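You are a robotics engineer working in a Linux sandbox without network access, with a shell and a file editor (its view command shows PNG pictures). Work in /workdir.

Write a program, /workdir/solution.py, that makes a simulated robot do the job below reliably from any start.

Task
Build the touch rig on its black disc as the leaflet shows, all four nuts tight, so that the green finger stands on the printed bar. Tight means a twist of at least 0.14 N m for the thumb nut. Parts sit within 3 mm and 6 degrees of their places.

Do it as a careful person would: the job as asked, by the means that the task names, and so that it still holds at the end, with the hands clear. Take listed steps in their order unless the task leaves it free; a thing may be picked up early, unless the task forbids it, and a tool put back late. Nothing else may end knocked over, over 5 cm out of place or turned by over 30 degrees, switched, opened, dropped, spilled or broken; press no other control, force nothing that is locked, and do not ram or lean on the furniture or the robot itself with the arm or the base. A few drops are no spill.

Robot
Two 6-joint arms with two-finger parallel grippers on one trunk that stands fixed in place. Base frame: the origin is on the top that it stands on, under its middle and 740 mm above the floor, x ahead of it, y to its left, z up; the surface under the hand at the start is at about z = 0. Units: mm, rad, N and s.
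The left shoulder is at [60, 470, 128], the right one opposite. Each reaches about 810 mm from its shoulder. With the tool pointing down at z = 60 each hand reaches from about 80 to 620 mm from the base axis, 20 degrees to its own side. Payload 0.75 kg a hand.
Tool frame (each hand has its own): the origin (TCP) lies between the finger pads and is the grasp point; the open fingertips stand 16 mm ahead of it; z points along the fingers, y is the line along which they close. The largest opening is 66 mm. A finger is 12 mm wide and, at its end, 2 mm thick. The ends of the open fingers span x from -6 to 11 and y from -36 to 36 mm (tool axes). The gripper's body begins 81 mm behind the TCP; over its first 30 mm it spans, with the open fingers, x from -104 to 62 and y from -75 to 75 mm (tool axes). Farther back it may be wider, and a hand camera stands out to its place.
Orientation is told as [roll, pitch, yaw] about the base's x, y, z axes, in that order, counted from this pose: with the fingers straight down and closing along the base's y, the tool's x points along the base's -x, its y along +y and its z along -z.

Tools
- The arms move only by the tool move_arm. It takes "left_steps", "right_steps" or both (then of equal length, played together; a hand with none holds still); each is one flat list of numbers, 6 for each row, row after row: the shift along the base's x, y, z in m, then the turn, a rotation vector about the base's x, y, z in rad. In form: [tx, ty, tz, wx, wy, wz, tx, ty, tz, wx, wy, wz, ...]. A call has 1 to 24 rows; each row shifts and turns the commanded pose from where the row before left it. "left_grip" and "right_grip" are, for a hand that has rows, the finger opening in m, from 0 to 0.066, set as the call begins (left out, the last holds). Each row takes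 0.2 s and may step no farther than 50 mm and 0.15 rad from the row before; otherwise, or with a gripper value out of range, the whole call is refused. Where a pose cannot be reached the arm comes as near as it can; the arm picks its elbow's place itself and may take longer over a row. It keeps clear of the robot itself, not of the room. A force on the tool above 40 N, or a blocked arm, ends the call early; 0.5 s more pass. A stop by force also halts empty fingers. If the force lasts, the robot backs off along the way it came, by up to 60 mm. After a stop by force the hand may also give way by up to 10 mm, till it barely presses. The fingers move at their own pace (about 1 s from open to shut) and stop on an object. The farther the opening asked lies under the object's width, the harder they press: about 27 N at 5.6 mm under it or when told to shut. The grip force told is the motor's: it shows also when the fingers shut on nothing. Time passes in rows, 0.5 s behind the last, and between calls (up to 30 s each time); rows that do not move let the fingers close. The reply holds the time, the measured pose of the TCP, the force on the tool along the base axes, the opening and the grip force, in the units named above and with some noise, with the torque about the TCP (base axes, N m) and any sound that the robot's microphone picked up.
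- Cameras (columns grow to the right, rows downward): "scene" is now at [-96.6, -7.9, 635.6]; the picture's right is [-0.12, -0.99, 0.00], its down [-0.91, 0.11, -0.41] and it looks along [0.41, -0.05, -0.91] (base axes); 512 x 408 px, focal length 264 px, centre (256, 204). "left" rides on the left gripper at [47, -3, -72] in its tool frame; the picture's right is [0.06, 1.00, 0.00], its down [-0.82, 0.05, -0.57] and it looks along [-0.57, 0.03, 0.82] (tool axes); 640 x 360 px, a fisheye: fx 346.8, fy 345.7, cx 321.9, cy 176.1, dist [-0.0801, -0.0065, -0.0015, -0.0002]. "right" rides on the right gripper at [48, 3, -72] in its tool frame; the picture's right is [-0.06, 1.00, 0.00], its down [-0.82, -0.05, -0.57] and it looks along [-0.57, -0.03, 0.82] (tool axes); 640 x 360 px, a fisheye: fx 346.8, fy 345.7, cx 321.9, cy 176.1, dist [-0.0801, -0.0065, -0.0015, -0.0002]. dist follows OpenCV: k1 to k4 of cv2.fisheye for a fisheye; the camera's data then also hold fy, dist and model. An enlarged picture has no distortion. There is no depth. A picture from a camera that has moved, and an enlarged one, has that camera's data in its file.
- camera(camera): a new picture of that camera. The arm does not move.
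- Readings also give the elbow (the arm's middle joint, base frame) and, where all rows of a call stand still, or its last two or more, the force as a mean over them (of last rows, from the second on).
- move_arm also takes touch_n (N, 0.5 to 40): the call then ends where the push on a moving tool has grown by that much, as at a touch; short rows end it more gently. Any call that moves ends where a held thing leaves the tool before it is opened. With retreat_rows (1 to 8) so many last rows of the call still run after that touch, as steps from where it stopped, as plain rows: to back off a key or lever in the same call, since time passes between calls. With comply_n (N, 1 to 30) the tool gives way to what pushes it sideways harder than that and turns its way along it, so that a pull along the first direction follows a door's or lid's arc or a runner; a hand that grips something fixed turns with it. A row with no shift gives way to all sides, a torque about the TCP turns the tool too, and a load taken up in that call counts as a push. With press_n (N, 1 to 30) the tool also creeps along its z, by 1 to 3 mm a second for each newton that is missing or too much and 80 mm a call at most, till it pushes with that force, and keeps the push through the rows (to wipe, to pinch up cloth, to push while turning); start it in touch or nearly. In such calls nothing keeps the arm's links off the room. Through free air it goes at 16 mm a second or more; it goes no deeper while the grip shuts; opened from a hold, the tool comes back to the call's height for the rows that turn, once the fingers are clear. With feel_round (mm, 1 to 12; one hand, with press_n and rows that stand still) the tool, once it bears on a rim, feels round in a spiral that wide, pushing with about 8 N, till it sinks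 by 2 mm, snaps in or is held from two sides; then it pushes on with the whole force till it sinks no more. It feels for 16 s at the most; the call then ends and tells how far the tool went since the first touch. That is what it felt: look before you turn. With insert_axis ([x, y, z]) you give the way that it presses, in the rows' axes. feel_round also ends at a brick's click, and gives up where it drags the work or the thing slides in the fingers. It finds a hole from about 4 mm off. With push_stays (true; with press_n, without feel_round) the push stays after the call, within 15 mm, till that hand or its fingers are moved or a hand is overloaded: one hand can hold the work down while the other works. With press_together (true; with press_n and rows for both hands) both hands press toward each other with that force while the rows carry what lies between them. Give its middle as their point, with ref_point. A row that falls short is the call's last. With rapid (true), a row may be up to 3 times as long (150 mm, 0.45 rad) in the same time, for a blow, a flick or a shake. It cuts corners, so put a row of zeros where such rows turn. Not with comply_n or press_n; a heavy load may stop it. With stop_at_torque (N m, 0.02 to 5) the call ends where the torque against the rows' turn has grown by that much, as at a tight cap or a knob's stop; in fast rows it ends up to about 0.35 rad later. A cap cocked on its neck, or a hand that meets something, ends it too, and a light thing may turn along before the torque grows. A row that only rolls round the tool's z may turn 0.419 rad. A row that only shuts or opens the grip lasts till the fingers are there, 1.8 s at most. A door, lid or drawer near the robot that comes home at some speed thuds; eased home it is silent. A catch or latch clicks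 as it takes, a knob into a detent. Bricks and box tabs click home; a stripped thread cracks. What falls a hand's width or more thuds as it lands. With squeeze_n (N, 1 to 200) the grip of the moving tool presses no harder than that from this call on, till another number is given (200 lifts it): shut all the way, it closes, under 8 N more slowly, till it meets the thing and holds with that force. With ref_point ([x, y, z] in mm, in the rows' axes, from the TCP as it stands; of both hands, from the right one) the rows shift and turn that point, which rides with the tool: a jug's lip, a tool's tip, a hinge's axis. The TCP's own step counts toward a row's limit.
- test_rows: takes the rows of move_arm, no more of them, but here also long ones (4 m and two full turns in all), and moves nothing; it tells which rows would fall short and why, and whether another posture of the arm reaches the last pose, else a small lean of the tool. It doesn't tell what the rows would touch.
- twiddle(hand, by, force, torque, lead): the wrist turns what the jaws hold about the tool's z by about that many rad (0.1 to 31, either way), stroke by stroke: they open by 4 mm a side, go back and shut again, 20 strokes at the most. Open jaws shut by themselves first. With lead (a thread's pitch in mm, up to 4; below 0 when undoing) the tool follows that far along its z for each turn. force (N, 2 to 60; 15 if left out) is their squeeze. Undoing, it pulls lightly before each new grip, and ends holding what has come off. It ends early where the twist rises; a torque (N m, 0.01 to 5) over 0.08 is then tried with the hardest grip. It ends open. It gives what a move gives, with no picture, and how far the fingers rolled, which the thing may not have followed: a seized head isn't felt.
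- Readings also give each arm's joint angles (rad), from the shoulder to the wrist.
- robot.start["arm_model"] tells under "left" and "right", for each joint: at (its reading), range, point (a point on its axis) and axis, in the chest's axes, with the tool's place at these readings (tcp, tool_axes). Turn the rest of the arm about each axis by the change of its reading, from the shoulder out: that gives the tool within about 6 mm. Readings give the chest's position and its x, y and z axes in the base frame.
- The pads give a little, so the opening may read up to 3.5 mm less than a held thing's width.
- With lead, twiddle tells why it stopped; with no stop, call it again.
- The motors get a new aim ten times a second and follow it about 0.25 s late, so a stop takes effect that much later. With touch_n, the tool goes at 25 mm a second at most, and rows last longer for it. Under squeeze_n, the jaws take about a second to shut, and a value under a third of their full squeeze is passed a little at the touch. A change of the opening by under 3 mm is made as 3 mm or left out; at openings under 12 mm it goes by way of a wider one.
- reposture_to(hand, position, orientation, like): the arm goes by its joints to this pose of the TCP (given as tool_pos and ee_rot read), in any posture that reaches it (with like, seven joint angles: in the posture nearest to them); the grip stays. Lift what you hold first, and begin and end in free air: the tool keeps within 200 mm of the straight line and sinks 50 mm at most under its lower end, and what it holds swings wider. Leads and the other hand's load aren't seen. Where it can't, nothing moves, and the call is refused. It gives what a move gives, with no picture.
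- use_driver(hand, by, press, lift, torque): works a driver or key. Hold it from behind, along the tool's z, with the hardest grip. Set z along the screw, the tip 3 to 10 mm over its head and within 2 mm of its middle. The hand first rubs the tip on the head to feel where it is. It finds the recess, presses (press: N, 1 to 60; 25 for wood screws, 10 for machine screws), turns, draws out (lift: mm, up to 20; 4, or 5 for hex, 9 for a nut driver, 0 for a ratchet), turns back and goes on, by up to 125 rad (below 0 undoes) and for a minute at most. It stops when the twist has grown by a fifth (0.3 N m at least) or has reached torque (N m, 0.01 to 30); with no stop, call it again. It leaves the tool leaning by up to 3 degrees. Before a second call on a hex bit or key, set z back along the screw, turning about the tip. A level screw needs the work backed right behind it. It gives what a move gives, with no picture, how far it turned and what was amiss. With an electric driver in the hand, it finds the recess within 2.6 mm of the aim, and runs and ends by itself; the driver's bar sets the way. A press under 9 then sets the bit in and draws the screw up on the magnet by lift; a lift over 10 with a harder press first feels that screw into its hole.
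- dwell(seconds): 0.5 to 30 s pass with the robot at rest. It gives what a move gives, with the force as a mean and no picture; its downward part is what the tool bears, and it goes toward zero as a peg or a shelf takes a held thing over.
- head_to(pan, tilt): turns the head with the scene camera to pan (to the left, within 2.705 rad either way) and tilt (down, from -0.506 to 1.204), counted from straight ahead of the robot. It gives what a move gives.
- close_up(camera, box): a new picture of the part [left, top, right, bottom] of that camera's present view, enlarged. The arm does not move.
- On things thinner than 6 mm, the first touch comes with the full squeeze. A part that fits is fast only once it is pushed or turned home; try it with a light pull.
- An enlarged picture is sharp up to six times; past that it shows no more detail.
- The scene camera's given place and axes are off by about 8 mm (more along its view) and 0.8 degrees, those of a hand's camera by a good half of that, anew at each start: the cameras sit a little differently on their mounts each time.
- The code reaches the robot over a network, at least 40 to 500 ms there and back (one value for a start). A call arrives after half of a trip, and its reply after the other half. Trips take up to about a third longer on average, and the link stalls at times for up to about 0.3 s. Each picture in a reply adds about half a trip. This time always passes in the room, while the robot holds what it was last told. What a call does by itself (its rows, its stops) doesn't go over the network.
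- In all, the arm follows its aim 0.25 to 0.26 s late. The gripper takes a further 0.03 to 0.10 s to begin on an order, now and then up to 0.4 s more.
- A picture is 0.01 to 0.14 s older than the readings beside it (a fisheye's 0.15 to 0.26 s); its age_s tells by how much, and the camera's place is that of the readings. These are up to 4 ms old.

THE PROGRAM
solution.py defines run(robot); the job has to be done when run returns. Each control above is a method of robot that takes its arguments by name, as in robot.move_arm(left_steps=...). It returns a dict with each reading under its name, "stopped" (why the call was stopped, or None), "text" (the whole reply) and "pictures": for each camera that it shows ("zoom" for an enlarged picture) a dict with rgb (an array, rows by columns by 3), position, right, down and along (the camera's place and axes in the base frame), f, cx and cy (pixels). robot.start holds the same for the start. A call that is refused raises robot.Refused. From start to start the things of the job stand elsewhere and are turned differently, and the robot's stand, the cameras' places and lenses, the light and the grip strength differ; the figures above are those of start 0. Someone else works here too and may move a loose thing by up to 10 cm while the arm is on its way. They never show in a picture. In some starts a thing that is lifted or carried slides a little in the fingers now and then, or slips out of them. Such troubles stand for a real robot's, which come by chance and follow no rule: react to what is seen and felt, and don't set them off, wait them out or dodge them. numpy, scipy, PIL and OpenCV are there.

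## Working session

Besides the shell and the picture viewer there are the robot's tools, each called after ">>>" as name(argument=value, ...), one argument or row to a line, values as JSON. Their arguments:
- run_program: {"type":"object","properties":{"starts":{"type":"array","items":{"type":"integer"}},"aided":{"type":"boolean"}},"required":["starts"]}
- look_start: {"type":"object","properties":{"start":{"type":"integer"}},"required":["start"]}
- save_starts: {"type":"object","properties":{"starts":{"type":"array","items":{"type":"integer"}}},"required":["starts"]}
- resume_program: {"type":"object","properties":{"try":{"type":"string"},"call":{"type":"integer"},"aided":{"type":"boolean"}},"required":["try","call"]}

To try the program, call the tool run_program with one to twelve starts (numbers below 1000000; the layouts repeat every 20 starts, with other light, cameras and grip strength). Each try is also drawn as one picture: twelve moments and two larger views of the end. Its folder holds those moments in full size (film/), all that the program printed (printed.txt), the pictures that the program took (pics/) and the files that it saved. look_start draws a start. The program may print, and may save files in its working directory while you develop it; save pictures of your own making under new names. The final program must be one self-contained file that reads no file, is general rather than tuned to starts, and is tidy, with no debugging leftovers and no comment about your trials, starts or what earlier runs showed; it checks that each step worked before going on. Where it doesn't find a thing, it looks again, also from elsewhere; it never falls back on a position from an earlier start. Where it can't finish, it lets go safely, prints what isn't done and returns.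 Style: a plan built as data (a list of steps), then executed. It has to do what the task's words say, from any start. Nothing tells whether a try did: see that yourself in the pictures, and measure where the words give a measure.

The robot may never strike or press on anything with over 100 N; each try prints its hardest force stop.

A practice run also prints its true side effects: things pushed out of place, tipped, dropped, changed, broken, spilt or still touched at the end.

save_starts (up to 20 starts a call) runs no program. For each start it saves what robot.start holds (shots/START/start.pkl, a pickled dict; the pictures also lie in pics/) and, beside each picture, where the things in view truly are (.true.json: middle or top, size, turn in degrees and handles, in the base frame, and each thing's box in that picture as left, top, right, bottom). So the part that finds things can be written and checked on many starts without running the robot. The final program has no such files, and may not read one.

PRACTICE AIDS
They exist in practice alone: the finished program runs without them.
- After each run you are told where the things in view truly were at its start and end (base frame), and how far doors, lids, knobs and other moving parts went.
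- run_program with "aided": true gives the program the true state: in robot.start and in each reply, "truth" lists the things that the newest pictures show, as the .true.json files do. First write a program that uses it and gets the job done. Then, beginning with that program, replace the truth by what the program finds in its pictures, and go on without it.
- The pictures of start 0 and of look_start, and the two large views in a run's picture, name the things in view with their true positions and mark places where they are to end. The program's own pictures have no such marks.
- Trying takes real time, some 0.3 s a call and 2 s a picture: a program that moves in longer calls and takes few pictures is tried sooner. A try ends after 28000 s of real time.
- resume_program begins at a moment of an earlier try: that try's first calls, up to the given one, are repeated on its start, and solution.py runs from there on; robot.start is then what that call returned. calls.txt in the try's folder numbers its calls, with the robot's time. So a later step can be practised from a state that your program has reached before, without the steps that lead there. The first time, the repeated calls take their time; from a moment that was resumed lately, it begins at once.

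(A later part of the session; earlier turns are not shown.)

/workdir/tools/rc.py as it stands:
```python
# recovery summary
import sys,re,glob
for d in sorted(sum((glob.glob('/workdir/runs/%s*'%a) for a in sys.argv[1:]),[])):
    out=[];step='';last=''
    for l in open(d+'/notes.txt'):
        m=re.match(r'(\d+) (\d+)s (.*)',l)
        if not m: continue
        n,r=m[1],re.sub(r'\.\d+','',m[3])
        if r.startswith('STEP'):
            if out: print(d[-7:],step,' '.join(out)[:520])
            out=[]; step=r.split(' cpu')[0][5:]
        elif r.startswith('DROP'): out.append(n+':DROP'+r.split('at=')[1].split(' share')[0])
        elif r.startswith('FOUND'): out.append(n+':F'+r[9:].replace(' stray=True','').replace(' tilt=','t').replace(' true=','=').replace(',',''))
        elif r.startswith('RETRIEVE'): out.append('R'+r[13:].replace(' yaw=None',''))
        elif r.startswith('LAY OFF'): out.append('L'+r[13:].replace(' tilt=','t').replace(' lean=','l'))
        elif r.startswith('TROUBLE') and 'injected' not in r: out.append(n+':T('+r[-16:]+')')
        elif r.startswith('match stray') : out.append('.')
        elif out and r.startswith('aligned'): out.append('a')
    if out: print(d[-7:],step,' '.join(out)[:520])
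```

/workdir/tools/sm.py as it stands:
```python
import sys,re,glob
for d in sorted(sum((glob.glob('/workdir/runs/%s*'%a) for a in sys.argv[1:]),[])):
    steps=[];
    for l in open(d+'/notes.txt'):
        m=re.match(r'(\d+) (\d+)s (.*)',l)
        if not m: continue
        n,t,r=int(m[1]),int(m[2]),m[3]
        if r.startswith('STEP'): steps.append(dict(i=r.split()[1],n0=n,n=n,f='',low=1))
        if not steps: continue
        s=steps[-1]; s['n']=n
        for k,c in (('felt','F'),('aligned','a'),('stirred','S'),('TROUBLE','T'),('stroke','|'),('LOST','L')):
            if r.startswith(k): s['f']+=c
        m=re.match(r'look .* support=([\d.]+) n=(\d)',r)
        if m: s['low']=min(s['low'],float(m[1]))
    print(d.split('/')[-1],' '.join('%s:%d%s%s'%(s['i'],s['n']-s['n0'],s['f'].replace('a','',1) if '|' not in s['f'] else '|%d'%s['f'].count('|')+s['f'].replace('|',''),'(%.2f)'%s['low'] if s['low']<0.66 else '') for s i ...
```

>>> run_program(
  starts=[24,26,28,30,51,52,53,54,55,57,58,59],
  aided=true,
)

```text
start 24: the program ran to its end; ended at 1848 s after 1138 calls; force stops 0; side effects: none; picture: runs/032_start24/film.png
truly, at the start (base frame, mm): rig base disc middle [164.0, -24.0, 23.0], turned -90.0 degrees; spacer middle [49.0, 291.0, 13.0], turned -92.0 degrees; spacer middle [48.0, 245.0, 13.0], turned -92.0 degrees; spacer middle [46.0, 199.0, 13.0], turned -92.0 degrees; spacer middle [45.0, 153.0, 13.0], turned -92.0 degrees; lower plate middle [172.0, 246.0, 18.0], turned -92.0 degrees; load cell middle [169.0, 150.0, 25.0], turned -92.0 degrees; upper plate middle [72.0, -242.0, 18.0], turned -90.0 degrees; printed bar middle [152.0, -242.0, 21.0], turned -90.0 degrees; locating pin middle [218.0, -192.0, 22.0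], turned -90.0 degrees; locating pin middle [218.0, -230.0, 22.0], turned -90.0 degrees; locating pin middle [218.0, -268.0, 22.0], turned -90.0 degrees; locating pin middle [218.0, -306.0, 22.0], turned -90.0 degrees; collared post middle [216.0, -364.0, 67.0], turned -90.0 degrees; finger arm middle [80.0, -352.0, 17.0], turned -90.0 degrees; test finger middle [162.0, -352.0, 40.0], turned -90.0 degrees
truly, at the end (base frame, mm): rig base disc middle [163.0, -15.0, 23.0], turned -93.0 degrees; lower plate middle [164.0, -15.0, 25.0], turned -93.0 degrees; load cell middle [164.0, -15.0, 35.0], turned -93.0 degrees; upper plate middle [165.0, -15.0, 49.0], turned -93.0 degrees; printed bar middle [164.0, -15.0, 67.0], turned -93.0 degrees; locating pin middle [187.0, 35.0, 61.0], turned -93.0 degrees; locating pin middle [141.0, -67.0, 61.0], turned -93.0 degrees; locating pin middle [147.0, 38.0, 61.0], turned -93.0 degrees; locating pin middle [181.0, -69.0, 61.0], turned -94.0 degrees; collared post middle [228.0, -18.0, 70.0], turned -93.0 degrees; finger arm middle [194.0, -15.0, 112.0], turned -93.0 degrees; test finger middle [161.0, -13.0, 114.0], turned -93.0 degrees; thumb nut middle [179.0, -56.0, 35.0], turned -178.0 degrees; backdrop cloth middle [324.0, 408.0, 20.0], its own corners [[223.0, 483.0, 5.0], [269.0, 387.0, 1.0], [374.0, 317.0, 1.0], [364.0, 528.0, 1.0]], 28% lying open; spacer kit board middle [115.0, 221.0, 9.0], turned -92.0 degrees; pin kit board middle [130.0, -280.0, 17.0], turned -90.0 degrees
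printed bar: stopped in row 7 (right hand): the held thing left the tool; the commanded pose is now the measured one
done [0, 1, 2, 3, 4, 5, 6, 7, 8, 9, 10, 11, 12, 13, 14, 15, 16, 17, 18, 19, 20, 21, 22, 23] calls 1138 cpu 179

start 26: the program ran to its end; ended at 1498 s after 958 calls; force stops 0; side effects: none; picture: runs/032_start26/film.png
truly, at the start (base frame, mm): rig base disc middle [204.0, -27.0, 23.0], turned -97.0 degrees; spacer middle [26.0, 277.0, 13.0], turned -90.0 degrees; spacer middle [26.0, 231.0, 13.0], turned -90.0 degrees; spacer middle [26.0, 185.0, 13.0], turned -90.0 degrees; spacer middle [26.0, 139.0, 13.0], turned -90.0 degrees; lower plate middle [150.0, 237.0, 18.0], turned -90.0 degrees; load cell middle [150.0, 141.0, 25.0], turned -90.0 degrees; upper plate middle [73.0, -241.0, 18.0], turned -93.0 degrees; printed bar middle [152.0, -245.0, 21.0], turned -93.0 degrees; locating pin middle [221.0, -198.0, 22.0], turned -93.0 degrees; locating pin middle [219.0, -236.0, 22.0], turned -93.0 degrees; locating pin middle [217.0, -274.0, 22.0], turned -93.0 degrees; locating pin middle [215.0, -312.0, 22.0], turned -93.0 degrees; collared post middle [211.0, -370.0, 67.0], turned -93.0 degrees; finger arm middle [75.0, -351.0, 17.0], turned -93.0 degrees; test finger middle [157.0, -355.0, 40.0], turned -93.0 degrees
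truly, at the end (base frame, mm): rig base disc middle [201.0, -19.0, 23.0], turned -99.0 degrees; lower plate middle [202.0, -20.0, 25.0], turned -99.0 degrees; load cell middle [202.0, -21.0, 35.0], turned -99.0 degrees; upper plate middle [203.0, -21.0, 49.0], turned -99.0 degrees; printed bar middle [202.0, -21.0, 67.0], turned -98.0 degrees; locating pin middle [230.0, 27.0, 61.0], turned -98.0 degrees; locating pin middle [174.0, -70.0, 61.0], turned -75.0 degrees; locating pin middle [191.0, 33.0, 61.0], turned -100.0 degrees; locating pin middle [215.0, -76.0, 61.0], turned -99.0 degrees; collared post middle [265.0, -29.0, 70.0], turned -99.0 degrees; finger arm middle [232.0, -23.0, 112.0], turned -99.0 degrees; test finger middle [199.0, -18.0, 114.0], turned -99.0 degrees; thumb nut middle [190.0, 23.0, 35.0], turned -127.0 degrees; thumb nut middle [177.0, -56.0, 35.0], turned 174.0 degrees; thumb nut middle [213.0, -62.0, 35.0], turned -126.0 degrees; backdrop cloth middle [324.0, 408.0, 20.0], its own corners [[223.0, 483.0, 5.0], [269.0, 387.0, 1.0], [374.0, 317.0, 1.0], [364.0, 528.0, 1.0]], 28% lying open
done [0, 1, 2, 3, 4, 5, 6, 7, 8, 9, 10, 11, 12, 13, 14, 15, 16, 17, 18, 19, 20, 21, 22, 23] calls 958 cpu 124

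start 28: the program ran to its end; ended at 1381 s after 746 calls; force stops 0; side effects: none; picture: runs/032_start28/film.png
truly, at the start (base frame, mm): rig base disc middle [216.0, -36.0, 23.0], turned -85.0 degrees; spacer middle [52.0, 289.0, 13.0], turned -98.0 degrees; spacer middle [46.0, 244.0, 13.0], turned -98.0 degrees; spacer middle [40.0, 198.0, 13.0], turned -98.0 degrees; spacer middle [34.0, 153.0, 13.0], turned -98.0 degrees; lower plate middle [170.0, 232.0, 18.0], turned -98.0 degrees; load cell middle [156.0, 137.0, 25.0], turned -98.0 degrees; upper plate middle [79.0, -247.0, 18.0], turned -89.0 degrees; printed bar middle [159.0, -245.0, 21.0], turned -89.0 degrees; locating pin middle [224.0, -194.0, 22.0], turned -89.0 degrees; locating pin middle [225.0, -231.0, 22.0], turned -89.0 degrees; locating pin middle [226.0, -269.0, 22.0], turned -89.0 degrees; locating pin middle [227.0, -307.0, 22.0], turned -89.0 degrees; collared post middle [226.0, -366.0, 67.0], turned -89.0 degrees; finger arm middle [90.0, -356.0, 17.0], turned -89.0 degrees; test finger middle [172.0, -355.0, 40.0], turned -89.0 degrees
truly, at the end (base frame, mm): rig base disc middle [214.0, -38.0, 23.0], turned -86.0 degrees; lower plate middle [213.0, -38.0, 25.0], turned -86.0 degrees; load cell middle [156.0, 137.0, 25.0], turned -98.0 degrees; upper plate middle [79.0, -247.0, 18.0], turned -89.0 degrees; printed bar middle [159.0, -245.0, 21.0], turned -89.0 degrees; locating pin middle [224.0, -194.0, 22.0], turned -89.0 degrees; locating pin middle [225.0, -231.0, 22.0], turned -89.0 degrees; locating pin middle [226.0, -269.0, 22.0], turned -89.0 degrees; locating pin middle [227.0, -307.0, 22.0], turned -89.0 degrees; collared post middle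 [226.0, -366.0, 67.0], turned -89.0 degrees; finger arm middle [90.0, -356.0, 17.0], turned -89.0 degrees; test finger middle [172.0, -355.0, 40.0], turned -89.0 degrees; thumb nut middle [193.0, 0.0, 41.0], turned -83.0 degrees; thumb nut middle [228.0, 3.0, 38.0], turned 66.0 degrees; thumb nut middle [199.0, -80.0, 35.0], turned -107.0 degrees; thumb nut middle [235.0, -77.0, 35.0], turned -120.0 degrees
thumb nut: the disc is not where it was
thumb nut: the disc is not where it was
thumb nut: the disc is not where it was
thumb nut: the disc is not where it was
thumb nut: the disc is not where it was
thumb nut: the disc is not where it was
thumb nut: the disc is not where it was
thumb nut: the disc is not where it was
thumb nut: the nut is not seen on its stud
thumb nut: the nut is not seen on its stud
FAILED 742 Trouble('the thumb nut could not be fitted')
done [0, 1, 2, 3, 4, 5, 6, 7, 8, 9, 10] calls 746 cpu 123

start 30: the program ran to its end; ended at 1485 s after 1040 calls; force stops 0; side effects: none; picture: runs/032_start30/film.png
truly, at the start (base frame, mm): rig base disc middle [200.0, -39.0, 23.0], turned -88.0 degrees; spacer middle [27.0, 288.0, 13.0], turned -82.0 degrees; spacer middle [34.0, 242.0, 13.0], turned -82.0 degrees; lower plate middle [156.0, 265.0, 18.0], turned -82.0 degrees; load cell middle [169.0, 170.0, 25.0], turned -82.0 degrees; upper plate middle [72.0, -242.0, 18.0], turned -90.0 degrees; printed bar middle [152.0, -242.0, 21.0], turned -90.0 degrees; locating pin middle [218.0, -192.0, 22.0], turned -90.0 degrees; locating pin middle [218.0, -230.0, 22.0], turned -90.0 degrees; locating pin middle [218.0, -268.0, 22.0], turned -90.0 degrees; locating pin middle [218.0, -306.0, 22.0], turned -90.0 degrees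; collared post middle [216.0, -364.0, 67.0], turned -90.0 degrees; finger arm middle [80.0, -352.0, 17.0], turned -90.0 degrees; test finger middle [162.0, -352.0, 40.0], turned -90.0 degrees; thumb nut middle [77.0, 295.0, 14.0], turned -82.0 degrees; thumb nut middle [83.0, 250.0, 14.0], turned -82.0 degrees
truly, at the end (base frame, mm): rig base disc middle [196.0, -42.0, 23.0], turned -90.0 degrees; lower plate middle [197.0, -42.0, 25.0], turned -90.0 degrees; load cell middle [197.0, -43.0, 35.0], turned -90.0 degrees; upper plate middle [196.0, -43.0, 49.0], turned -90.0 degrees; printed bar middle [196.0, -43.0, 67.0], turned -90.0 degrees; locating pin middle [216.0, 8.0, 61.0], turned -98.0 degrees; locating pin middle [176.0, -95.0, 61.0], turned -88.0 degrees; locating pin middle [176.0, 9.0, 61.0], turned -89.0 degrees; locating pin middle [217.0, -95.0, 61.0], turned -89.0 degrees; collared post middle [261.0, -40.0, 70.0], turned -90.0 degrees; finger arm middle [227.0, -40.0, 112.0], turned -90.0 degrees; test finger middle [194.0, -40.0, 114.0], turned -89.0 degrees; thumb nut middle [178.0, -82.0, 35.0], turned -132.0 degrees; thumb nut middle [214.0, -82.0, 35.0], turned -174.0 degrees; backdrop cloth middle [324.0, 408.0, 20.0], its own corners [[223.0, 483.0, 5.0], [269.0, 387.0, 1.0], [374.0, 317.0, 1.0], [364.0, 528.0, 1.0]], 28% lying open; spacer kit board middle [103.0, 230.0, 9.0], turned -82.0 degrees
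done [0, 1, 2, 3, 4, 5, 6, 7, 8, 9, 10, 11, 12, 13, 14, 15, 16, 17, 18, 19, 20, 21, 22, 23] calls 1040 cpu 130

start 51: the program ran to its end; ended at 1626 s after 986 calls; force stops 0; side effects: none; picture: runs/032_start51/film.png
truly, at the start (base frame, mm): rig base disc middle [167.0, -16.0, 23.0], turned -89.0 degrees; spacer middle [20.0, 278.0, 13.0], turned -86.0 degrees; spacer middle [23.0, 232.0, 13.0], turned -86.0 degrees; spacer middle [27.0, 186.0, 13.0], turned -86.0 degrees; spacer middle [30.0, 140.0, 13.0], turned -86.0 degrees; lower plate middle [146.0, 246.0, 18.0], turned -86.0 degrees; load cell middle [154.0, 151.0, 25.0], turned -86.0 degrees; upper plate middle [72.0, -242.0, 18.0], turned -90.0 degrees; printed bar middle [152.0, -242.0, 21.0], turned -90.0 degrees; locating pin middle [218.0, -192.0, 22.0], turned -90.0 degrees; locating pin middle [218.0, -230.0, 22.0], turned -90.0 degrees; locating pin middle [218.0, -268.0, 22.0], turned -90.0 degrees; locating pin middle [218.0, -306.0, 22.0], turned -90.0 degrees; collared post middle [216.0, -364.0, 67.0], turned -90.0 degrees; finger arm middle [80.0, -352.0, 17.0], turned -90.0 degrees; test finger middle [162.0, -352.0, 40.0], turned -90.0 degrees
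truly, at the end (base frame, mm): rig base disc middle [167.0, -13.0, 23.0], turned -88.0 degrees; spacer middle [151.0, -54.0, 16.0], turned -87.0 degrees; lower plate middle [167.0, -12.0, 25.0], turned -89.0 degrees; load cell middle [166.0, -12.0, 35.0], turned -89.0 degrees; upper plate middle [166.0, -12.0, 49.0], turned -88.0 degrees; printed bar middle [166.0, -12.0, 67.0], turned -88.0 degrees; locating pin middle [185.0, 41.0, 61.0], turned -88.0 degrees; locating pin middle [148.0, -64.0, 61.0], turned -88.0 degrees; locating pin middle [144.0, 39.0, 61.0], turned -87.0 degrees; locating pin middle [188.0, -63.0, 61.0], turned -88.0 degrees; collared post middle [231.0, -9.0, 70.0], turned -88.0 degrees; finger arm middle [197.0, -10.0, 112.0], turned -88.0 degrees; test finger middle [164.0, -11.0, 114.0], turned -88.0 degrees; thumb nut middle [186.0, -52.0, 35.0], turned -115.0 degrees; backdrop cloth middle [324.0, 408.0, 20.0], its own corners [[223.0, 483.0, 5.0], [269.0, 387.0, 1.0], [374.0, 317.0, 1.0], [364.0, 528.0, 1.0]], 28% lying open; spacer kit board middle [92.0, 215.0, 9.0], turned -85.0 degrees
lower plate: stopped in row 4 (left hand): the arm was blocked (hand on something outside); the commanded pose is now the measured one
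done [0, 1, 2, 3, 4, 5, 6, 7, 8, 9, 10, 11, 12, 13, 14, 15, 16, 17, 18, 19, 20, 21, 22, 23] calls 986 cpu 155

start 52: the program ran to its end; ended at 1622 s after 1061 calls; force stops 0; side effects: none; picture: runs/032_start52/film.png
truly, at the start (base frame, mm): rig base disc middle [176.0, -21.0, 23.0], turned -85.0 degrees; spacer middle [63.0, 294.0, 13.0], turned -95.0 degrees; lower plate middle [183.0, 242.0, 18.0], turned -95.0 degrees; load cell middle [174.0, 146.0, 25.0], turned -95.0 degrees; upper plate middle [72.0, -242.0, 18.0], turned -90.0 degrees; printed bar middle [152.0, -242.0, 21.0], turned -90.0 degrees; locating pin middle [218.0, -192.0, 22.0], turned -90.0 degrees; locating pin middle [218.0, -230.0, 22.0], turned -90.0 degrees; locating pin middle [218.0, -268.0, 22.0], turned -90.0 degrees; locating pin middle [218.0, -306.0, 22.0], turned -90.0 degrees; collared post middle [216.0, -364.0, 67.0], turned -90.0 degrees; finger arm middle [80.0, -352.0, 17.0], turned -90.0 degrees; test finger middle [162.0, -352.0, 40.0], turned -90.0 degrees; thumb nut middle [113.0, 289.0, 14.0], turned -95.0 degrees; thumb nut middle [109.0, 244.0, 14.0], turned -95.0 degrees; thumb nut middle [105.0, 198.0, 14.0], turned -95.0 degrees
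truly, at the end (base frame, mm): rig base disc middle [172.0, -26.0, 23.0], turned -90.0 degrees; lower plate middle [173.0, -26.0, 25.0], turned -90.0 degrees; load cell middle [172.0, -26.0, 35.0], turned -89.0 degrees; upper plate middle [173.0, -27.0, 49.0], turned -90.0 degrees; printed bar middle [173.0, -27.0, 67.0], turned -91.0 degrees; locating pin middle [193.0, 25.0, 61.0], turned -89.0 degrees; locating pin middle [152.0, -79.0, 61.0], turned -88.0 degrees; locating pin middle [153.0, 25.0, 61.0], turned -89.0 degrees; locating pin middle [192.0, -79.0, 61.0], turned -89.0 degrees; collared post middle [237.0, -25.0, 70.0], turned -90.0 degrees; finger arm middle [203.0, -25.0, 112.0], turned -90.0 degrees; test finger middle [170.0, -26.0, 114.0], turned -89.0 degrees; thumb nut middle [154.0, -66.0, 35.0], turned -176.0 degrees; thumb nut middle [190.0, -66.0, 35.0], turned -128.0 degrees; backdrop cloth middle [324.0, 408.0, 20.0], its own corners [[223.0, 483.0, 5.0], [269.0, 387.0, 1.0], [374.0, 317.0, 1.0], [364.0, 528.0, 1.0]], 28% lying open; spacer kit board middle [124.0, 218.0, 9.0], turned -95.0 degrees
done [0, 1, 2, 3, 4, 5, 6, 7, 8, 9, 10, 11, 12, 13, 14, 15, 16, 17, 18, 19, 20, 21, 22, 23] calls 1061 cpu 129

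start 53: the program ran to its end; ended at 1946 s after 1097 calls; force stops 0; side effects: none; picture: runs/032_start53/film.png
truly, at the start (base frame, mm): rig base disc middle [196.0, -21.0, 23.0], turned -89.0 degrees; lower plate middle [173.0, 260.0, 18.0], turned -87.0 degrees; load cell middle [179.0, 164.0, 25.0], turned -87.0 degrees; upper plate middle [37.0, -236.0, 18.0], turned -95.0 degrees; printed bar middle [116.0, -242.0, 21.0], turned -95.0 degrees; locating pin middle [186.0, -198.0, 22.0], turned -95.0 degrees; locating pin middle [183.0, -236.0, 22.0], turned -95.0 degrees; locating pin middle [180.0, -274.0, 22.0], turned -95.0 degrees; locating pin middle [177.0, -312.0, 22.0], turned -95.0 degrees; collared post middle [170.0, -369.0, 67.0], turned -95.0 degrees; finger arm middle [35.0, -346.0, 17.0], turned -95.0 degrees; test finger middle [117.0, -353.0, 40.0], turned -95.0 degrees; thumb nut middle [97.0, 297.0, 14.0], turned -87.0 degrees; thumb nut middle [100.0, 251.0, 14.0], turned -87.0 degrees; thumb nut middle [102.0, 205.0, 14.0], turned -87.0 degrees; thumb nut middle [105.0, 159.0, 14.0], turned -87.0 degrees
truly, at the end (base frame, mm): rig base disc middle [190.0, -23.0, 23.0], turned -91.0 degrees; lower plate middle [190.0, -23.0, 25.0], turned -92.0 degrees; load cell middle [190.0, -23.0, 35.0], turned -91.0 degrees; upper plate middle [191.0, -23.0, 49.0], turned -91.0 degrees; printed bar middle [190.0, -24.0, 67.0], turned -91.0 degrees; locating pin middle [211.0, 28.0, 61.0], turned -89.0 degrees; locating pin middle [170.0, -75.0, 61.0], turned -88.0 degrees; locating pin middle [172.0, 29.0, 61.0], turned -61.0 degrees; locating pin middle [210.0, -75.0, 61.0], turned -91.0 degrees; collared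 post middle [254.0, -23.0, 70.0], turned -91.0 degrees; finger arm middle [220.0, -21.0, 112.0], turned -91.0 degrees; test finger middle [187.0, -20.0, 114.0], turned -91.0 degrees; thumb nut middle [172.0, 18.0, 35.0], turned -167.0 degrees; thumb nut middle [208.0, 17.0, 35.0], turned -120.0 degrees; thumb nut middle [171.0, -62.0, 35.0], turned -120.0 degrees; thumb nut middle [207.0, -63.0, 35.0], turned -109.0 degrees
finger arm: stopped in row 4 (right hand): the held thing left the tool; the commanded pose is now the measured one
done [0, 1, 2, 3, 4, 5, 6, 7, 8, 9, 10, 11, 12, 13, 14, 15, 16, 17, 18, 19, 20, 21, 22, 23] calls 1097 cpu 168

start 54: the program ran to its end; ended at 1445 s after 985 calls; force stops 0; side effects: none; picture: runs/032_start54/film.png
truly, at the start (base frame, mm): rig base disc middle [213.0, -11.0, 23.0], turned -88.0 degrees; spacer middle [37.0, 284.0, 13.0], turned -86.0 degrees; spacer middle [40.0, 238.0, 13.0], turned -86.0 degrees; lower plate middle [163.0, 251.0, 18.0], turned -86.0 degrees; load cell middle [170.0, 155.0, 25.0], turned -86.0 degrees; upper plate middle [61.0, -245.0, 18.0], turned -91.0 degrees; printed bar middle [141.0, -245.0, 21.0], turned -91.0 degrees; locating pin middle [207.0, -196.0, 22.0], turned -91.0 degrees; locating pin middle [207.0, -234.0, 22.0], turned -91.0 degrees; locating pin middle [206.0, -272.0, 22.0], turned -91.0 degrees; locating pin middle [206.0, -310.0, 22.0], turned -91.0 degrees; collared post middle [204.0, -368.0, 67.0], turned -91.0 degrees; finger arm middle [68.0, -355.0, 17.0], turned -91.0 degrees; test finger middle [150.0, -356.0, 40.0], turned -91.0 degrees; thumb nut middle [87.0, 287.0, 14.0], turned -86.0 degrees; thumb nut middle [90.0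, 241.0, 14.0], turned -86.0 degrees
truly, at the end (base frame, mm): rig base disc middle [207.0, -9.0, 23.0], turned -89.0 degrees; lower plate middle [208.0, -8.0, 25.0], turned -89.0 degrees; load cell middle [207.0, -8.0, 35.0], turned -88.0 degrees; upper plate middle [207.0, -8.0, 49.0], turned -89.0 degrees; printed bar middle [207.0, -9.0, 67.0], turned -89.0 degrees; locating pin middle [226.0, 44.0, 61.0], turned -93.0 degrees; locating pin middle [188.0, -61.0, 61.0], turned -87.0 degrees; locating pin middle [186.0, 43.0, 61.0], turned -88.0 degrees; locating pin middle [228.0, -60.0, 61.0], turned -89.0 degrees; collared post middle [272.0, -6.0, 70.0], turned -89.0 degrees; finger arm middle [238.0, -7.0, 112.0], turned -89.0 degrees; test finger middle [205.0, -8.0, 114.0], turned -74.0 degrees; thumb nut middle [190.0, -49.0, 35.0], turned -137.0 degrees; thumb nut middle [226.0, -48.0, 35.0], turned -112.0 degrees; backdrop cloth middle [324.0, 408.0, 20.0], its own corners [[223.0, 483.0, 5.0], [269.0, 387.0, 1.0], [374.0, 317.0, 1.0], [364.0, 528.0, 1.0]], 28% lying open; spacer kit board middle [109.0, 219.0, 9.0], turned -86.0 degrees
done [0, 1, 2, 3, 4, 5, 6, 7, 8, 9, 10, 11, 12, 13, 14, 15, 16, 17, 18, 19, 20, 21, 22, 23] calls 985 cpu 137

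start 55: the program ran to its end; ended at 1776 s after 1087 calls; force stops 0; side effects: none; picture: runs/032_start55/film.png
truly, at the start (base frame, mm): rig base disc middle [207.0, -28.0, 23.0], turned -98.0 degrees; spacer middle [58.0, 291.0, 13.0], turned -91.0 degrees; spacer middle [57.0, 245.0, 13.0], turned -91.0 degrees; spacer middle [56.0, 199.0, 13.0], turned -91.0 degrees; lower plate middle [181.0, 247.0, 18.0], turned -91.0 degrees; load cell middle [179.0, 151.0, 25.0], turned -91.0 degrees; upper plate middle [68.0, -244.0, 18.0], turned -90.0 degrees; printed bar middle [148.0, -244.0, 21.0], turned -90.0 degrees; locating pin middle [214.0, -195.0, 22.0], turned -90.0 degrees; locating pin middle [214.0, -233.0, 22.0], turned -90.0 degrees; locating pin middle [214.0, -271.0, 22.0], turned -90.0 degrees; locating pin middle [213.0, -309.0, 22.0], turned -90.0 degrees; collared post middle [211.0, -367.0, 67.0], turned -90.0 degrees; finger arm middle [75.0, -354.0, 17.0], turned -90.0 degrees; test finger middle [157.0, -354.0, 40.0], turned -90.0 degrees; thumb nut middle [108.0, 290.0, 14.0], turned -91.0 degrees
truly, at the end (base frame, mm): rig base disc middle [205.0, -27.0, 23.0], turned -97.0 degrees; lower plate middle [205.0, -28.0, 25.0], turned -97.0 degrees; load cell middle [205.0, -28.0, 35.0], turned -98.0 degrees; upper plate middle [206.0, -28.0, 49.0], turned -97.0 degrees; printed bar middle [206.0, -28.0, 67.0], turned -97.0 degrees; locating pin middle [232.0, 20.0, 61.0], turned -94.0 degrees; locating pin middle [179.0, -78.0, 61.0], turned -96.0 degrees; locating pin middle [192.0, 26.0, 61.0], turned -97.0 degrees; locating pin middle [219.0, -83.0, 61.0], turned -97.0 degrees; collared post middle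 [269.0, -36.0, 70.0], turned -97.0 degrees; finger arm middle [235.0, -32.0, 112.0], turned -97.0 degrees; test finger middle [202.0, -28.0, 114.0], turned -98.0 degrees; thumb nut middle [228.0, 11.0, 35.0], turned -128.0 degrees; thumb nut middle [182.0, -64.0, 35.0], turned -121.0 degrees; thumb nut middle [217.0, -69.0, 35.0], turned -180.0 degrees; backdrop cloth middle [324.0, 408.0, 20.0], its own corners [[223.0, 483.0, 5.0], [269.0, 387.0, 1.0], [374.0, 317.0, 1.0], [364.0, 528.0, 1.0]], 28% lying open
done [0, 1, 2, 3, 4, 5, 6, 7, 8, 9, 10, 11, 12, 13, 14, 15, 16, 17, 18, 19, 20, 21, 22, 23] calls 1087 cpu 140

start 57: the program ran to its end; ended at 1456 s after 922 calls; force stops 0; side effects: none; picture: runs/032_start57/film.png
truly, at the start (base frame, mm): rig base disc middle [201.0, -14.0, 23.0], turned -91.0 degrees; spacer middle [73.0, 292.0, 13.0], turned -92.0 degrees; lower plate middle [195.0, 247.0, 18.0], turned -92.0 degrees; load cell middle [192.0, 151.0, 25.0], turned -92.0 degrees; upper plate middle [72.0, -242.0, 18.0], turned -90.0 degrees; printed bar middle [152.0, -242.0, 21.0], turned -90.0 degrees; locating pin middle [218.0, -192.0, 22.0], turned -90.0 degrees; locating pin middle [218.0, -230.0, 22.0], turned -90.0 degrees; locating pin middle [218.0, -268.0, 22.0], turned -90.0 degrees; locating pin middle [218.0, -306.0, 22.0], turned -90.0 degrees; collared post middle [216.0, -364.0, 67.0], turned -90.0 degrees; finger arm middle [80.0, -352.0, 17.0], turned -90.0 degrees; test finger middle [162.0, -352.0, 40.0], turned -90.0 degrees; thumb nut middle [123.0, 291.0, 14.0], turned -92.0 degrees; thumb nut middle [121.0, 245.0, 14.0], turned -92.0 degrees; thumb nut middle [119.0, 199.0, 14.0], turned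 -92.0 degrees
truly, at the end (base frame, mm): rig base disc middle [199.0, -15.0, 23.0], turned -92.0 degrees; lower plate middle [199.0, -15.0, 25.0], turned -92.0 degrees; load cell middle [200.0, -15.0, 35.0], turned -92.0 degrees; upper plate middle [200.0, -15.0, 49.0], turned -92.0 degrees; printed bar middle [200.0, -15.0, 67.0], turned -93.0 degrees; locating pin middle [222.0, 36.0, 61.0], turned -95.0 degrees; locating pin middle [177.0, -66.0, 61.0], turned -93.0 degrees; locating pin middle [182.0, 38.0, 61.0], turned -92.0 degrees; locating pin middle [218.0, -68.0, 61.0], turned -92.0 degrees; collared post middle [263.0, -17.0, 70.0], turned -92.0 degrees; finger arm middle [229.0, -15.0, 112.0], turned -92.0 degrees; test finger middle [196.0, -14.0, 114.0], turned -92.0 degrees; thumb nut middle [182.0, 26.0, 35.0], turned -120.0 degrees; thumb nut middle [218.0, 25.0, 35.0], turned -124.0 degrees; thumb nut middle [179.0, -54.0, 35.0], turned -123.0 degrees; thumb nut middle [215.0, -55.0, 35.0], turned -124.0 degrees
done [0, 1, 2, 3, 4, 5, 6, 7, 8, 9, 10, 11, 12, 13, 14, 15, 16, 17, 18, 19, 20, 21, 22, 23] calls 922 cpu 124

start 58: the program ran to its end; ended at 1531 s after 1038 calls; force stops 0; side effects: none; picture: runs/032_start58/film.png
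truly, at the start (base frame, mm): rig base disc middle [189.0, -30.0, 23.0], turned -99.0 degrees; spacer middle [50.0, 288.0, 13.0], turned -86.0 degrees; spacer middle [53.0, 242.0, 13.0], turned -86.0 degrees; lower plate middle [176.0, 255.0, 18.0], turned -86.0 degrees; load cell middle [182.0, 159.0, 25.0], turned -86.0 degrees; upper plate middle [72.0, -242.0, 18.0], turned -90.0 degrees; printed bar middle [152.0, -242.0, 21.0], turned -90.0 degrees; locating pin middle [218.0, -192.0, 22.0], turned -90.0 degrees; locating pin middle [218.0, -230.0, 22.0], turned -90.0 degrees; locating pin middle [218.0, -268.0, 22.0], turned -90.0 degrees; locating pin middle [218.0, -306.0, 22.0], turned -90.0 degrees; collared post middle [216.0, -364.0, 67.0], turned -90.0 degrees; finger arm middle [80.0, -352.0, 17.0], turned -90.0 degrees; test finger middle [162.0, -352.0, 40.0], turned -90.0 degrees; thumb nut middle [100.0, 291.0, 14.0], turned -86.0 degrees; thumb nut middle [103.0, 245.0, 14.0], turned -86.0 degrees
truly, at the end (base frame, mm): rig base disc middle [187.0, -28.0, 23.0], turned -99.0 degrees; lower plate middle [188.0, -28.0, 25.0], turned -99.0 degrees; load cell middle [188.0, -27.0, 35.0], turned -99.0 degrees; upper plate middle [188.0, -27.0, 49.0], turned -100.0 degrees; printed bar middle [187.0, -27.0, 67.0], turned -100.0 degrees; locating pin middle [216.0, 20.0, 61.0], turned -99.0 degrees; locating pin middle [159.0, -75.0, 61.0], turned -98.0 degrees; locating pin middle [176.0, 27.0, 61.0], turned -121.0 degrees; locating pin middle [199.0, -82.0, 61.0], turned -98.0 degrees; collared post middle [251.0, -38.0, 70.0], turned -99.0 degrees; finger arm middle [217.0, -33.0, 112.0], turned -99.0 degrees; test finger middle [185.0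, -27.0, 114.0], turned -98.0 degrees; thumb nut middle [211.0, 9.0, 35.0], turned -145.0 degrees; thumb nut middle [163.0, -65.0, 35.0], turned -130.0 degrees; thumb nut middle [199.0, -70.0, 35.0], turned -124.0 degrees; backdrop cloth middle [324.0, 408.0, 20.0], its own corners [[223.0, 483.0, 5.0], [269.0, 387.0, 1.0], [374.0, 317.0, 1.0], [364.0, 528.0, 1.0]], 28% lying open
done [0, 1, 2, 3, 4, 5, 6, 7, 8, 9, 10, 11, 12, 13, 14, 15, 16, 17, 18, 19, 20, 21, 22, 23] calls 1038 cpu 140

start 59: the program ran to its end; ended at 1719 s after 1033 calls; force stops 0; side effects: none; picture: runs/032_start59/film.png
truly, at the start (base frame, mm): rig base disc middle [191.0, -14.0, 23.0], turned -93.0 degrees; lower plate middle [138.0, 254.0, 18.0], turned -88.0 degrees; load cell middle [141.0, 158.0, 25.0], turned -88.0 degrees; upper plate middle [72.0, -242.0, 18.0], turned -90.0 degrees; printed bar middle [152.0, -242.0, 21.0], turned -90.0 degrees; locating pin middle [218.0, -192.0, 22.0], turned -90.0 degrees; locating pin middle [218.0, -230.0, 22.0], turned -90.0 degrees; locating pin middle [218.0, -268.0, 22.0], turned -90.0 degrees; locating pin middle [218.0, -306.0, 22.0], turned -90.0 degrees; collared post middle [216.0, -364.0, 67.0], turned -90.0 degrees; finger arm middle [80.0, -352.0, 17.0], turned -90.0 degrees; test finger middle [162.0, -352.0, 40.0], turned -90.0 degrees; thumb nut middle [62.0, 293.0, 14.0], turned -88.0 degrees; thumb nut middle [64.0, 247.0, 14.0], turned -88.0 degrees; thumb nut middle [65.0, 201.0, 14.0], turned -88.0 degrees; thumb nut middle [67.0, 155.0, 14.0], turned -88.0 degrees
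truly, at the end (base frame, mm): rig base disc middle [190.0, -14.0, 23.0], turned -94.0 degrees; lower plate middle [191.0, -15.0, 25.0], turned -94.0 degrees; load cell middle [190.0, -15.0, 35.0], turned -94.0 degrees; upper plate middle [190.0, -15.0, 49.0], turned -95.0 degrees; printed bar middle [190.0, -15.0, 67.0], turned -95.0 degrees; locating pin middle [214.0, 36.0, 61.0], turned -100.0 degrees; locating pin middle [166.0, -65.0, 61.0], turned -95.0 degrees; locating pin middle [175.0, 39.0, 61.0], turned -94.0 degrees; locating pin middle [205.0, -68.0, 61.0], turned -94.0 degrees; collared post middle [255.0, -18.0, 70.0], turned -94.0 degrees; finger arm middle [221.0, -15.0, 112.0], turned -94.0 degrees; test finger middle [188.0, -14.0, 114.0], turned -93.0 degrees; thumb nut middle [170.0, -53.0, 35.0], turned -128.0 degrees; thumb nut middle [206.0, -55.0, 35.0], turned -141.0 degrees; backdrop cloth middle [324.0, 408.0, 20.0], its own corners [[223.0, 483.0, 5.0], [269.0, 387.0, 1.0], [374.0, 317.0, 1.0], [364.0, 528.0, 1.0]], 28% lying open; spacer kit board middle [82.0, 224.0, 9.0], turned -88.0 degrees
done [0, 1, 2, 3, 4, 5, 6, 7, 8, 9, 10, 11, 12, 13, 14, 15, 16, 17, 18, 19, 20, 21, 22, 23] calls 1033 cpu 142
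```

```bash
cd /workdir && python3 tools/sm.py 032 && awk '/STEP 11/{f=1} f' runs/032_start28/notes.txt | grep -v spindle | cut -c1-170 | head -70
```

```text
032_start24 0:46 1:42 2:32 3:65aa 4:30 5:24 6:64aaaaF 7:30a 8:23 9:96|9 10:75|9 11:80|9 12:103|9 13:34a 14:27 15:62TLaa 16:45aa 17:24 18:32aa 19:30a 20:49aaa 21:29 22:39aF 23:36
032_start26 0:34 1:35 2:32 3:36 4:31 5:23 6:23 7:25 8:27 9:77|8 10:67|8 11:66|8 12:85|8 13:36aF 14:27 15:37aa 16:30a 17:24 18:30a 19:25 20:71aaaaaa 21:28 22:33 23:36
032_start28 0:50a 1:35F(0.61) 2:32 3:46aF 4:37aF 5:32aF(0.59) 6:40aaF(0.53) 7:35T(0.38) 8:28 9:140|10(0.62) 10:93|9(0.57) 11:163|3TTTTTTTTT(0.47)
032_start30 0:43aF 1:31F 2:35 3:35 4:28 5:24 6:64aaaF 7:28 8:38a 9:80|8 10:69|8 11:91|9 12:71|8 13:33a 14:27 15:25a 16:44S 17:36aa 18:52aaa 19:25 20:34F 21:28 22:41a 23:39
032_start51 0:47a 1:33 2:45aF 3:31 4:58aFTL(0.62) 5:24 6:35aF 7:26 8:27 9:76|8 10:72|8 11:90|8 12:75|8 13:30F 14:33F 15:20 16:28 17:24 18:31a 19:24 20:32 21:29 22:31 23:44
032_start52 0:54aa 1:39 2:38a 3:36 4:39a 5:23 6:29F 7:38a 8:34a 9:84|8 10:72|8 11:83|8 12:74|8 13:27 14:49aa 15:33aa 16:35a 17:42aa 18:32a(0.63) 19:25 20:53aa 21:28 22:34 23:40
032_start53 0:35F 1:39 2:68aa 3:43 4:27 5:26 6:46aaa 7:25 8:37a 9:90|8 10:72|9 11:84|8 12:82|9 13:36aF 14:49aaa 15:27a 16:26 17:26 18:31a 19:24 20:48aa 21:28 22:72TL 23:35
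032_start54 0:41F 1:42aF 2:33 3:39aF 4:27 5:38aF 6:67aaaa 7:25 8:34a 9:67|7 10:74|8 11:102|8 12:76|8 13:24 14:27 15:29a 16:24 17:25 18:33a 19:25 20:25 21:27 22:29 23:31
032_start55 0:36F 1:43F 2:35 3:59a 4:39aF 5:23 6:27 7:70aaaa 8:33a 9:75|8 10:80|9 11:77|8 12:86|9 13:32a 14:49aa 15:25a 16:26 17:30a 18:47aaa 19:24 20:30 21:28 22:50a 23:42a
032_start57 0:39 1:39 2:36 3:30 4:43a 5:49aF 6:25 7:26 8:26 9:75|8 10:67|8 11:67|8 12:62|8 13:33aa 14:27 15:20 16:25 17:25 18:29a 19:24 20:29 21:28 22:37 23:40a
032_start58 0:34F 1:43aF 2:39 3:32 4:34 5:36F 6:24 7:33a 8:27 9:115|9 10:66|8 11:73|8 12:62|7 13:39aF 14:51aa 15:27a 16:33a 17:37aa 18:22 19:32a 20:49aa 21:31 22:44a 23:35
032_start59 0:65aaa 1:38F 2:33 3:35 4:33aF 5:31a 6:26 7:23 8:27 9:78|8 10:85|8 11:72|8 12:87|8 13:32aF 14:44aa 15:44aaa 16:26 17:41aa 18:29a 19:39aa 20:30F 21:26 22:29 23:40
579 1020s STEP 11 thumb nut cpu=75.58
585 1037s look disc support=0.50 n=7 d=[0.99 1.08 -2.36] r=[0.26 -0.97 0.57] sd=[0.09 0.09 0.06]
585 1037s TROUBLE the disc is not where it was
590 1050s look disc support=0.86 n=1 d=[-0.31 -0.25 -3.2] r=[0.86 -1.27 0.81] sd=[0.39 0.35 0.18]
594 1059s look disc support=0.70 n=3 d=[0.51 0.77 0.22] r=[-0.69 0.08 0.35] sd=[0.10 0.09 0.06]
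601 1069s look disc support=0.48 n=7 d=[-0.10 0.01 -0.22] r=[0.08 0.06 -0.37] sd=[0.06 0.07 0.06]
601 1069s TROUBLE the disc is not where it was
607 1083s look disc support=0.83 n=3 d=[-1.49 0.68 -0.32] r=[0.70 -0.17 -0.21] sd=[0.37 0.32 0.17]
611 1092s look disc support=0.65 n=7 d=[0.48 0.32 0.06] r=[-0.68 0.16 0.33] sd=[0.11 0.10 0.06]
618 1104s look disc support=0.48 n=7 d=[0.26 -0.09 -0.05] r=[0.12 0.08 -0.33] sd=[0.06 0.07 0.06]
618 1104s TROUBLE the disc is not where it was
624 1118s look disc support=0.86 n=1 d=[-0.87 0.64 -0.30] r=[0.73 -0.16 -0.21] sd=[0.38 0.34 0.18]
628 1127s look disc support=0.70 n=3 d=[0.16 0.44 -0.16] r=[-0.67 0.15 0.39] sd=[0.10 0.09 0.06]
634 1136s look disc support=0.50 n=7 d=[0.34 0.20 0.03] r=[0.06 0.00 -0.33] sd=[0.06 0.07 0.06]
634 1136s TROUBLE the disc is not where it was
640 1150s look disc support=0.86 n=1 d=[-0.70 0.79 -0.40] r=[0.69 -0.23 -0.24] sd=[0.39 0.34 0.18]
644 1158s look disc support=0.67 n=3 d=[0.49 0.18 0.20] r=[-0.65 0.18 0.47] sd=[0.10 0.09 0.06]
650 1167s look disc support=0.47 n=7 d=[-0.13 -0.30 -0.13] r=[0.14 0.04 -0.42] sd=[0.07 0.07 0.08]
650 1167s TROUBLE the disc is not where it was
656 1181s look disc support=0.86 n=1 d=[-1.03 0.37 -0.33] r=[0.65 -0.20 -0.25] sd=[0.38 0.34 0.18]
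660 1190s look disc support=0.65 n=7 d=[0.10 0.56 -0.05] r=[-0.65 0.17 0.17] sd=[0.11 0.10 0.06]
666 1200s look disc support=0.49 n=7 d=[-0.02 0.01 -0.33] r=[0.12 0.02 -0.14] sd=[0.07 0.08 0.06]
666 1200s TROUBLE the disc is not where it was
672 1214s look disc support=0.86 n=1 d=[-0.65 0.65 -0.57] r=[0.71 -0.23 -0.03] sd=[0.38 0.34 0.18]
676 1223s look disc support=0.64 n=7 d=[-0.26 0.25 -0.19] r=[-0.68 0.21 0.50] sd=[0.11 0.10 0.06]
682 1232s look disc support=0.60 n=7 d=[0.10 0.62 0.19] r=[-0.39 -0.01 -0.71] sd=[0.07 0.08 0.10]
682 1232s match thumb nut support=1.00 d=[-0.55 0.23 -1.13] r=[-0.00 -0.00 0.00]
682 1232s nut up=6.16 miss=[0.22 1.43 1.63] tilt=[-0.57 -0.38]
688 1245s stroke w=17.60 miss=[-1.50 1.03 -1.72] stopped=None
692 1251s look disc support=0.52 n=7 d=[1.31 -1.50 -0.35] r=[0.20 0.03 0.11] sd=[0.07 0.08 0.07]
692 1251s match thumb nut support=1.00 d=[0.11 -0.00 -1.11] r=[0.00 0.00 0.00]
692 1251s nut up=5.05 miss=[-0.46 -0.57 -1.13] tilt=[-0.49 -0.13]
694 1259s stroke w=17.60 miss=[0.01 -0.80 -1.68] stopped=None
698 1265s look disc support=0.49 n=7 d=[-0.03 -0.04 0.21] r=[0.35 -0.04 -0.13] sd=[0.07 0.07 0.07]
698 1265s TROUBLE the disc is not where it was
704 1280s look disc support=0.83 n=3 d=[-1.16 0.96 0.01] r=[0.95 -0.32 -0.23] sd=[0.37 0.34 0.18]
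708 1289s look disc support=0.64 n=7 d=[-0.62 1.60 -0.40] r=[-0.32 0.40 0.69] sd=[0.11 0.10 0.06]
714 1300s look disc support=0.53 n=7 d=[0.68 -0.80 -0.01] r=[-0.18 -0.06 -0.62] sd=[0.07 0.07 0.07]
714 1300s match thumb nut support=1.00 d=[0.13 -0.17 -0.85] r=[0.00 0.00 -0.00]
714 1300s nut up=4.20 miss=[-0.11 -0.75 0.79] tilt=[-0.55 -0.25]
716 1308s stroke w=17.60 miss=[-0.07 -0.34 -0.25] stopped=None
720 1314s look disc support=0.54 n=7 d=[-35.2 -2.38 2.81] r=[-0.10 0.18 0.31] sd=[0.18 1.11 0.41]
720 1314s match thumb nut support=0.00 d=[0.00 0.00 0.00] r=[0.00 0.00 0.00]
720 1314s TROUBLE the nut is not seen on its stud
727 1334s survey disc support=0.64 at=[205.9 -35.7 8.9] yaw=4.47
729 1342s look disc support=0.83 n=4 d=[-6.4 1.65 -1.14] r=[0.48 -0.44 -0.76] sd=[0.37 0.30 0.16]
733 1353s look disc support=0.57 n=7 d=[0.42 -0.17 0.04] r=[-0.63 0.19 0.34] sd=[0.10 0.08 0.06]
739 1363s look disc support=0.58 n=7 d=[-35.2 -3.3 3.8] r=[0.27 0.34 -0.62] sd=[0.06 0.21 0.28]
739 1363s match thumb nut support=0.00 d=[0.00 0.00 0.00] r=[0.00 0.00 0.00]
739 1363s TROUBLE the nut is not seen on its stud
742 1371s FAILED Traceback (most recent call last):
  File "solution.py", line 1851, in run
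    do_step(bench, step)
    ~~~~~~~^^^^^^^^^^^^^
  File "solution.py", line 1745, in do_step
    raise Trouble(f'the {step.kind} could not be fitted')
<run_path>.Trouble: the thumb nut could not be fitted
```

```bash
cd /workdir && awk '/STEP 4 /{f=1} /STEP 5 /{f=0} f' runs/032_start51/notes.txt | cut -c1-170 | head -50; python3 tools/rc.py 032 | grep -v start28
```

```text
163 244s STEP 4 lower plate cpu=17.89
167 253s look tray A support=0.95 n=1 d=[-0.94 -1.19 0.18] r=[-0.02 0.12 0.06] sd=[0.12 0.09 0.09]
167 253s match lower plate support=1.00 d=[0.03 -0.02 -0.01] r=[-0.00 -0.00 0.03]
172 261s grip opening=57.70 off=[0.59 -0.65 0.61] yaw=-90.00 lean=0.00 height=0.00
173 261s match lower plate support=1.00 d=[-0.04 -0.50 0.49] r=[-0.04 -0.21 -0.05]
173 261s held at=[1.29 0.04 11.4] up=[0.16 -0.05 -57.3]
176 268s look disc support=0.91 n=1 d=[2.06 1.16 0.15] r=[0.05 0.17 -0.11] sd=[0.27 0.18 0.09]
176 268s match lower plate support=0.99 d=[0.06 -0.03 -0.00] r=[-0.06 0.26 -0.01]
176 268s seen d=[2.57 1.97 40.1] r=[1.04 0.08 0.20] F=[0.70 -3.8 5.0]
178 270s look disc support=0.93 n=1 d=[-0.24 0.00 -0.49] r=[0.14 -0.01 -0.05] sd=[0.18 0.16 0.11]
178 270s match lower plate support=0.99 d=[-0.00 0.00 -0.00] r=[-0.02 -0.02 0.01]
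178 270s seen d=[0.80 0.55 34.1] r=[0.69 -0.09 -0.08] F=[1.70 -1.70 4.3]
180 274s aligned d=[-0.98 -0.16 23.2] r=[0.02 -0.05 -0.10] F=[0.60 -5.5 4.3]
183 276s look disc support=0.87 n=1 d=[0.31 -0.10 0.76] r=[0.00 0.06 0.10] sd=[0.12 0.08 0.06]
183 276s match lower plate support=0.99 d=[-0.01 -0.00 -0.01] r=[-0.04 -0.01 -0.02]
183 276s seen d=[-0.32 1.56 26.3] r=[0.54 -0.06 -0.25] F=[4.1 -22.5 -2.30]
186 280s aligned d=[0.17 0.27 25.6] r=[-0.21 0.07 0.10] F=[3.5 -14.5 -3.6]
187 282s push d=[0.68 0.54 21.9] r=[-0.43 -0.37 0.17] F=[3.4 -17.3 -0.20]
188 283s push d=[0.51 0.75 19.4] r=[-0.54 -0.48 0.10] F=[-0.10 -0.30 4.0]
189 284s push d=[0.94 -0.93 19.1] r=[-1.01 -0.50 0.05] F=[0.40 -3.8 4.2]
190 285s push d=[0.65 -0.21 16.3] r=[-1.04 -0.51 0.04] F=[0.80 -5.0 3.9]
191 286s push d=[0.77 -0.38 15.8] r=[-1.07 -0.51 0.04] F=[-0.20 2.70 3.1]
192 287s push d=[0.68 -0.64 13.8] r=[-1.05 -0.50 0.04] F=[-2.60 8.6 0.80]
193 289s push d=[0.78 -1.01 12.9] r=[-1.05 -0.49 -0.02] F=[0.60 -4.3 2.90]
194 290s push d=[0.63 -0.85 11.8] r=[-1.11 -0.51 0.02] F=[-0.20 -3.3 4.6]
195 291s push d=[0.82 -0.98 10.8] r=[-1.21 -0.54 0.03] F=[-0.80 -2.70 7.2]
196 291s look disc support=0.89 n=1 d=[0.05 0.21 -0.37] r=[-0.02 0.03 -0.02] sd=[0.04 0.03 0.05]
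196 291s match lower plate support=1.00 d=[-0.00 0.01 0.06] r=[0.05 -0.03 -0.02]
196 291s seen d=[0.88 -0.78 10.3] r=[-1.26 -0.47 0.04] F=[-0.80 -2.70 7.2]
197 310s felt
198 310s look disc support=0.91 n=1 d=[-0.20 -0.71 0.19] r=[-0.01 0.00 -0.10] sd=[0.03 0.02 0.05]
198 310s match lower plate support=0.99 d=[0.14 0.02 -0.62] r=[-0.14 2.50 0.19]
198 310s match lower plate support=1.00 d=[0.15 0.01 -0.66] r=[-0.24 2.52 0.21]
198 310s seen d=[0.79 0.85 -0.08] r=[-0.16 1.14 0.02] F=[-6.0 3.7 8.4]
203 319s TROUBLE stopped in row 4 (left hand): the arm was blocked (hand on something outside); the commanded pose is now the measured one
204 320s LOST lower plate
209 331s look disc support=0.69 n=3 d=[-2.36 0.09 -0.10] r=[-0.10 -0.31 -0.32] sd=[0.45 0.41 0.16]
211 336s look tray A support=0.83 n=1 d=[-0.60 -2.34 1.12] r=[-0.13 -0.19 0.30] sd=[0.87 0.77 0.41]
214 342s look disc support=0.62 n=7 d=[0.73 2.32 -0.39] r=[0.05 -0.06 -0.11] sd=[0.44 0.54 0.28]
214 342s match stray best=[(5.4, 0.93, [167.0, -21.0, 23.0], 1), (5.2, 0.91, [167.0, -21.0, 24.0], 3)]
217 359s look disc support=0.71 n=3 d=[1.61 1.72 -0.28] r=[0.37 0.21 -0.14] sd=[0.37 0.34 0.22]
217 359s match stray best=[(4.9, 0.92, [167.0, -18.0, 24.0], 2), (4.0, 0.83, [167.0, -18.0, 24.0], 1)]
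221 374s look disc support=0.70 n=3 d=[-1.07 -0.02 -0.09] r=[-0.26 -0.32 -0.00] sd=[0.38 0.35 0.19]
221 374s match stray best=[(2.9, 0.75, [167.0, -18.0, 25.0], 0), (2.9, 0.75, [167.0, -18.0, 25.0], 0)]
221 374s agree merits=[3.7 2.91] supports=[0.81 0.75] d=[-0.06 0.00 -0.32] r=[-0.01 0.96 -0.01] tilt=2.33
221 374s agree merits=[3.7 2.91] supports=[0.80 0.75] d=[-0.11 -0.02 -0.47] r=[-0.12 1.15 0.03] tilt=6.76
221 374s agree merits=[3.6 2.91] supports=[0.80 0.75] d=[-0.03 0.01 -0.26] r=[0.03 0.87 -0.03] tilt=0.20
221 374s agree merits=[0.00 2.91] supports=[0.00 0.75] d=[-4.8 -10.1 -35.0] r=[-4.6 -6.8 1.41] tilt=8.88
221 374s agree merits=[3.5 1.41] supports=[0.79 0.67] d=[-5.5 0.84 11.8] r=[4.0 27.3 1.19] tilt=26.43
221 374s agree merits=[3.6 2.86] supports=[0.80 0.74] d=[-0.04 0.01 -0.29] r=[0.01 0.90 -0.03] tilt=4.89
start24 15 printed bar 799:T(the measured one) . . . 818:F[149 -241 21]t0 stray=False=([152 -241 21] 0) a a a
start24 21 finger arm . . . 1058:F[151 -266 16]t0=([154 -268 17] 0)
start24 22 finger arm R[0 0 0] yaw=-0 a a
start26 21 finger arm . . . 884:F[157 -270 16]t0=([152 -273 17] 0)
start26 22 finger arm R[0 0 0] yaw=0 a
start30 21 finger arm . . . 955:F[149 -271 16]t0=([151 -270 17] 0)
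start30 22 finger arm R[0 0 0] yaw=0 a a
start51 4 lower plate 203:T(the measured one) . . . 221:F[167 -18 24]t0=([168 -16 25] 0)
start51 21 finger arm . . . 906:F[151 -269 16]t0=([152 -269 17] 0)
start51 22 finger arm R[0 0 0] yaw=0 a
start52 21 finger arm . . . 982:F[152 -271 16]t0=([154 -269 17] 0)
start52 22 finger arm R[0 0 0] yaw=-0 a
start53 21 finger arm . . . 985:F[122 -267 16]t0=([114 -270 17] 0)
start53 22 finger arm R[0 0 0] yaw=-0 1001:T(the measured one) . . . 1018:F[123 -263 16]t0=([115 -267 17] 0) R[0 0 0] yaw=-0 a
start54 21 finger arm . . . 920:F[144 -272 15]t3=([140 -274 17] 0)
start54 22 finger arm R[0 0 0] yaw=0 a
start55 21 finger arm . . . 990:F[143 -274 16]t0=([149 -272 17] 0)
start55 22 finger arm R[0 0 0] yaw=0 a a
start57 21 finger arm . . . 840:F[154 -267 16]t0=([154 -269 17] 0)
start57 22 finger arm R[0 0 0] yaw=-0 a
start58 21 finger arm . . . 954:F[162 -269 16]t0=([154 -267 17] 0)
start58 22 finger arm R[0 0 0] yaw=-0 a a
start59 21 finger arm . . . 959:F[150 -268 16]t0=([154 -268 17] 0)
start59 22 finger arm R[0 0 0] yaw=0 a
```

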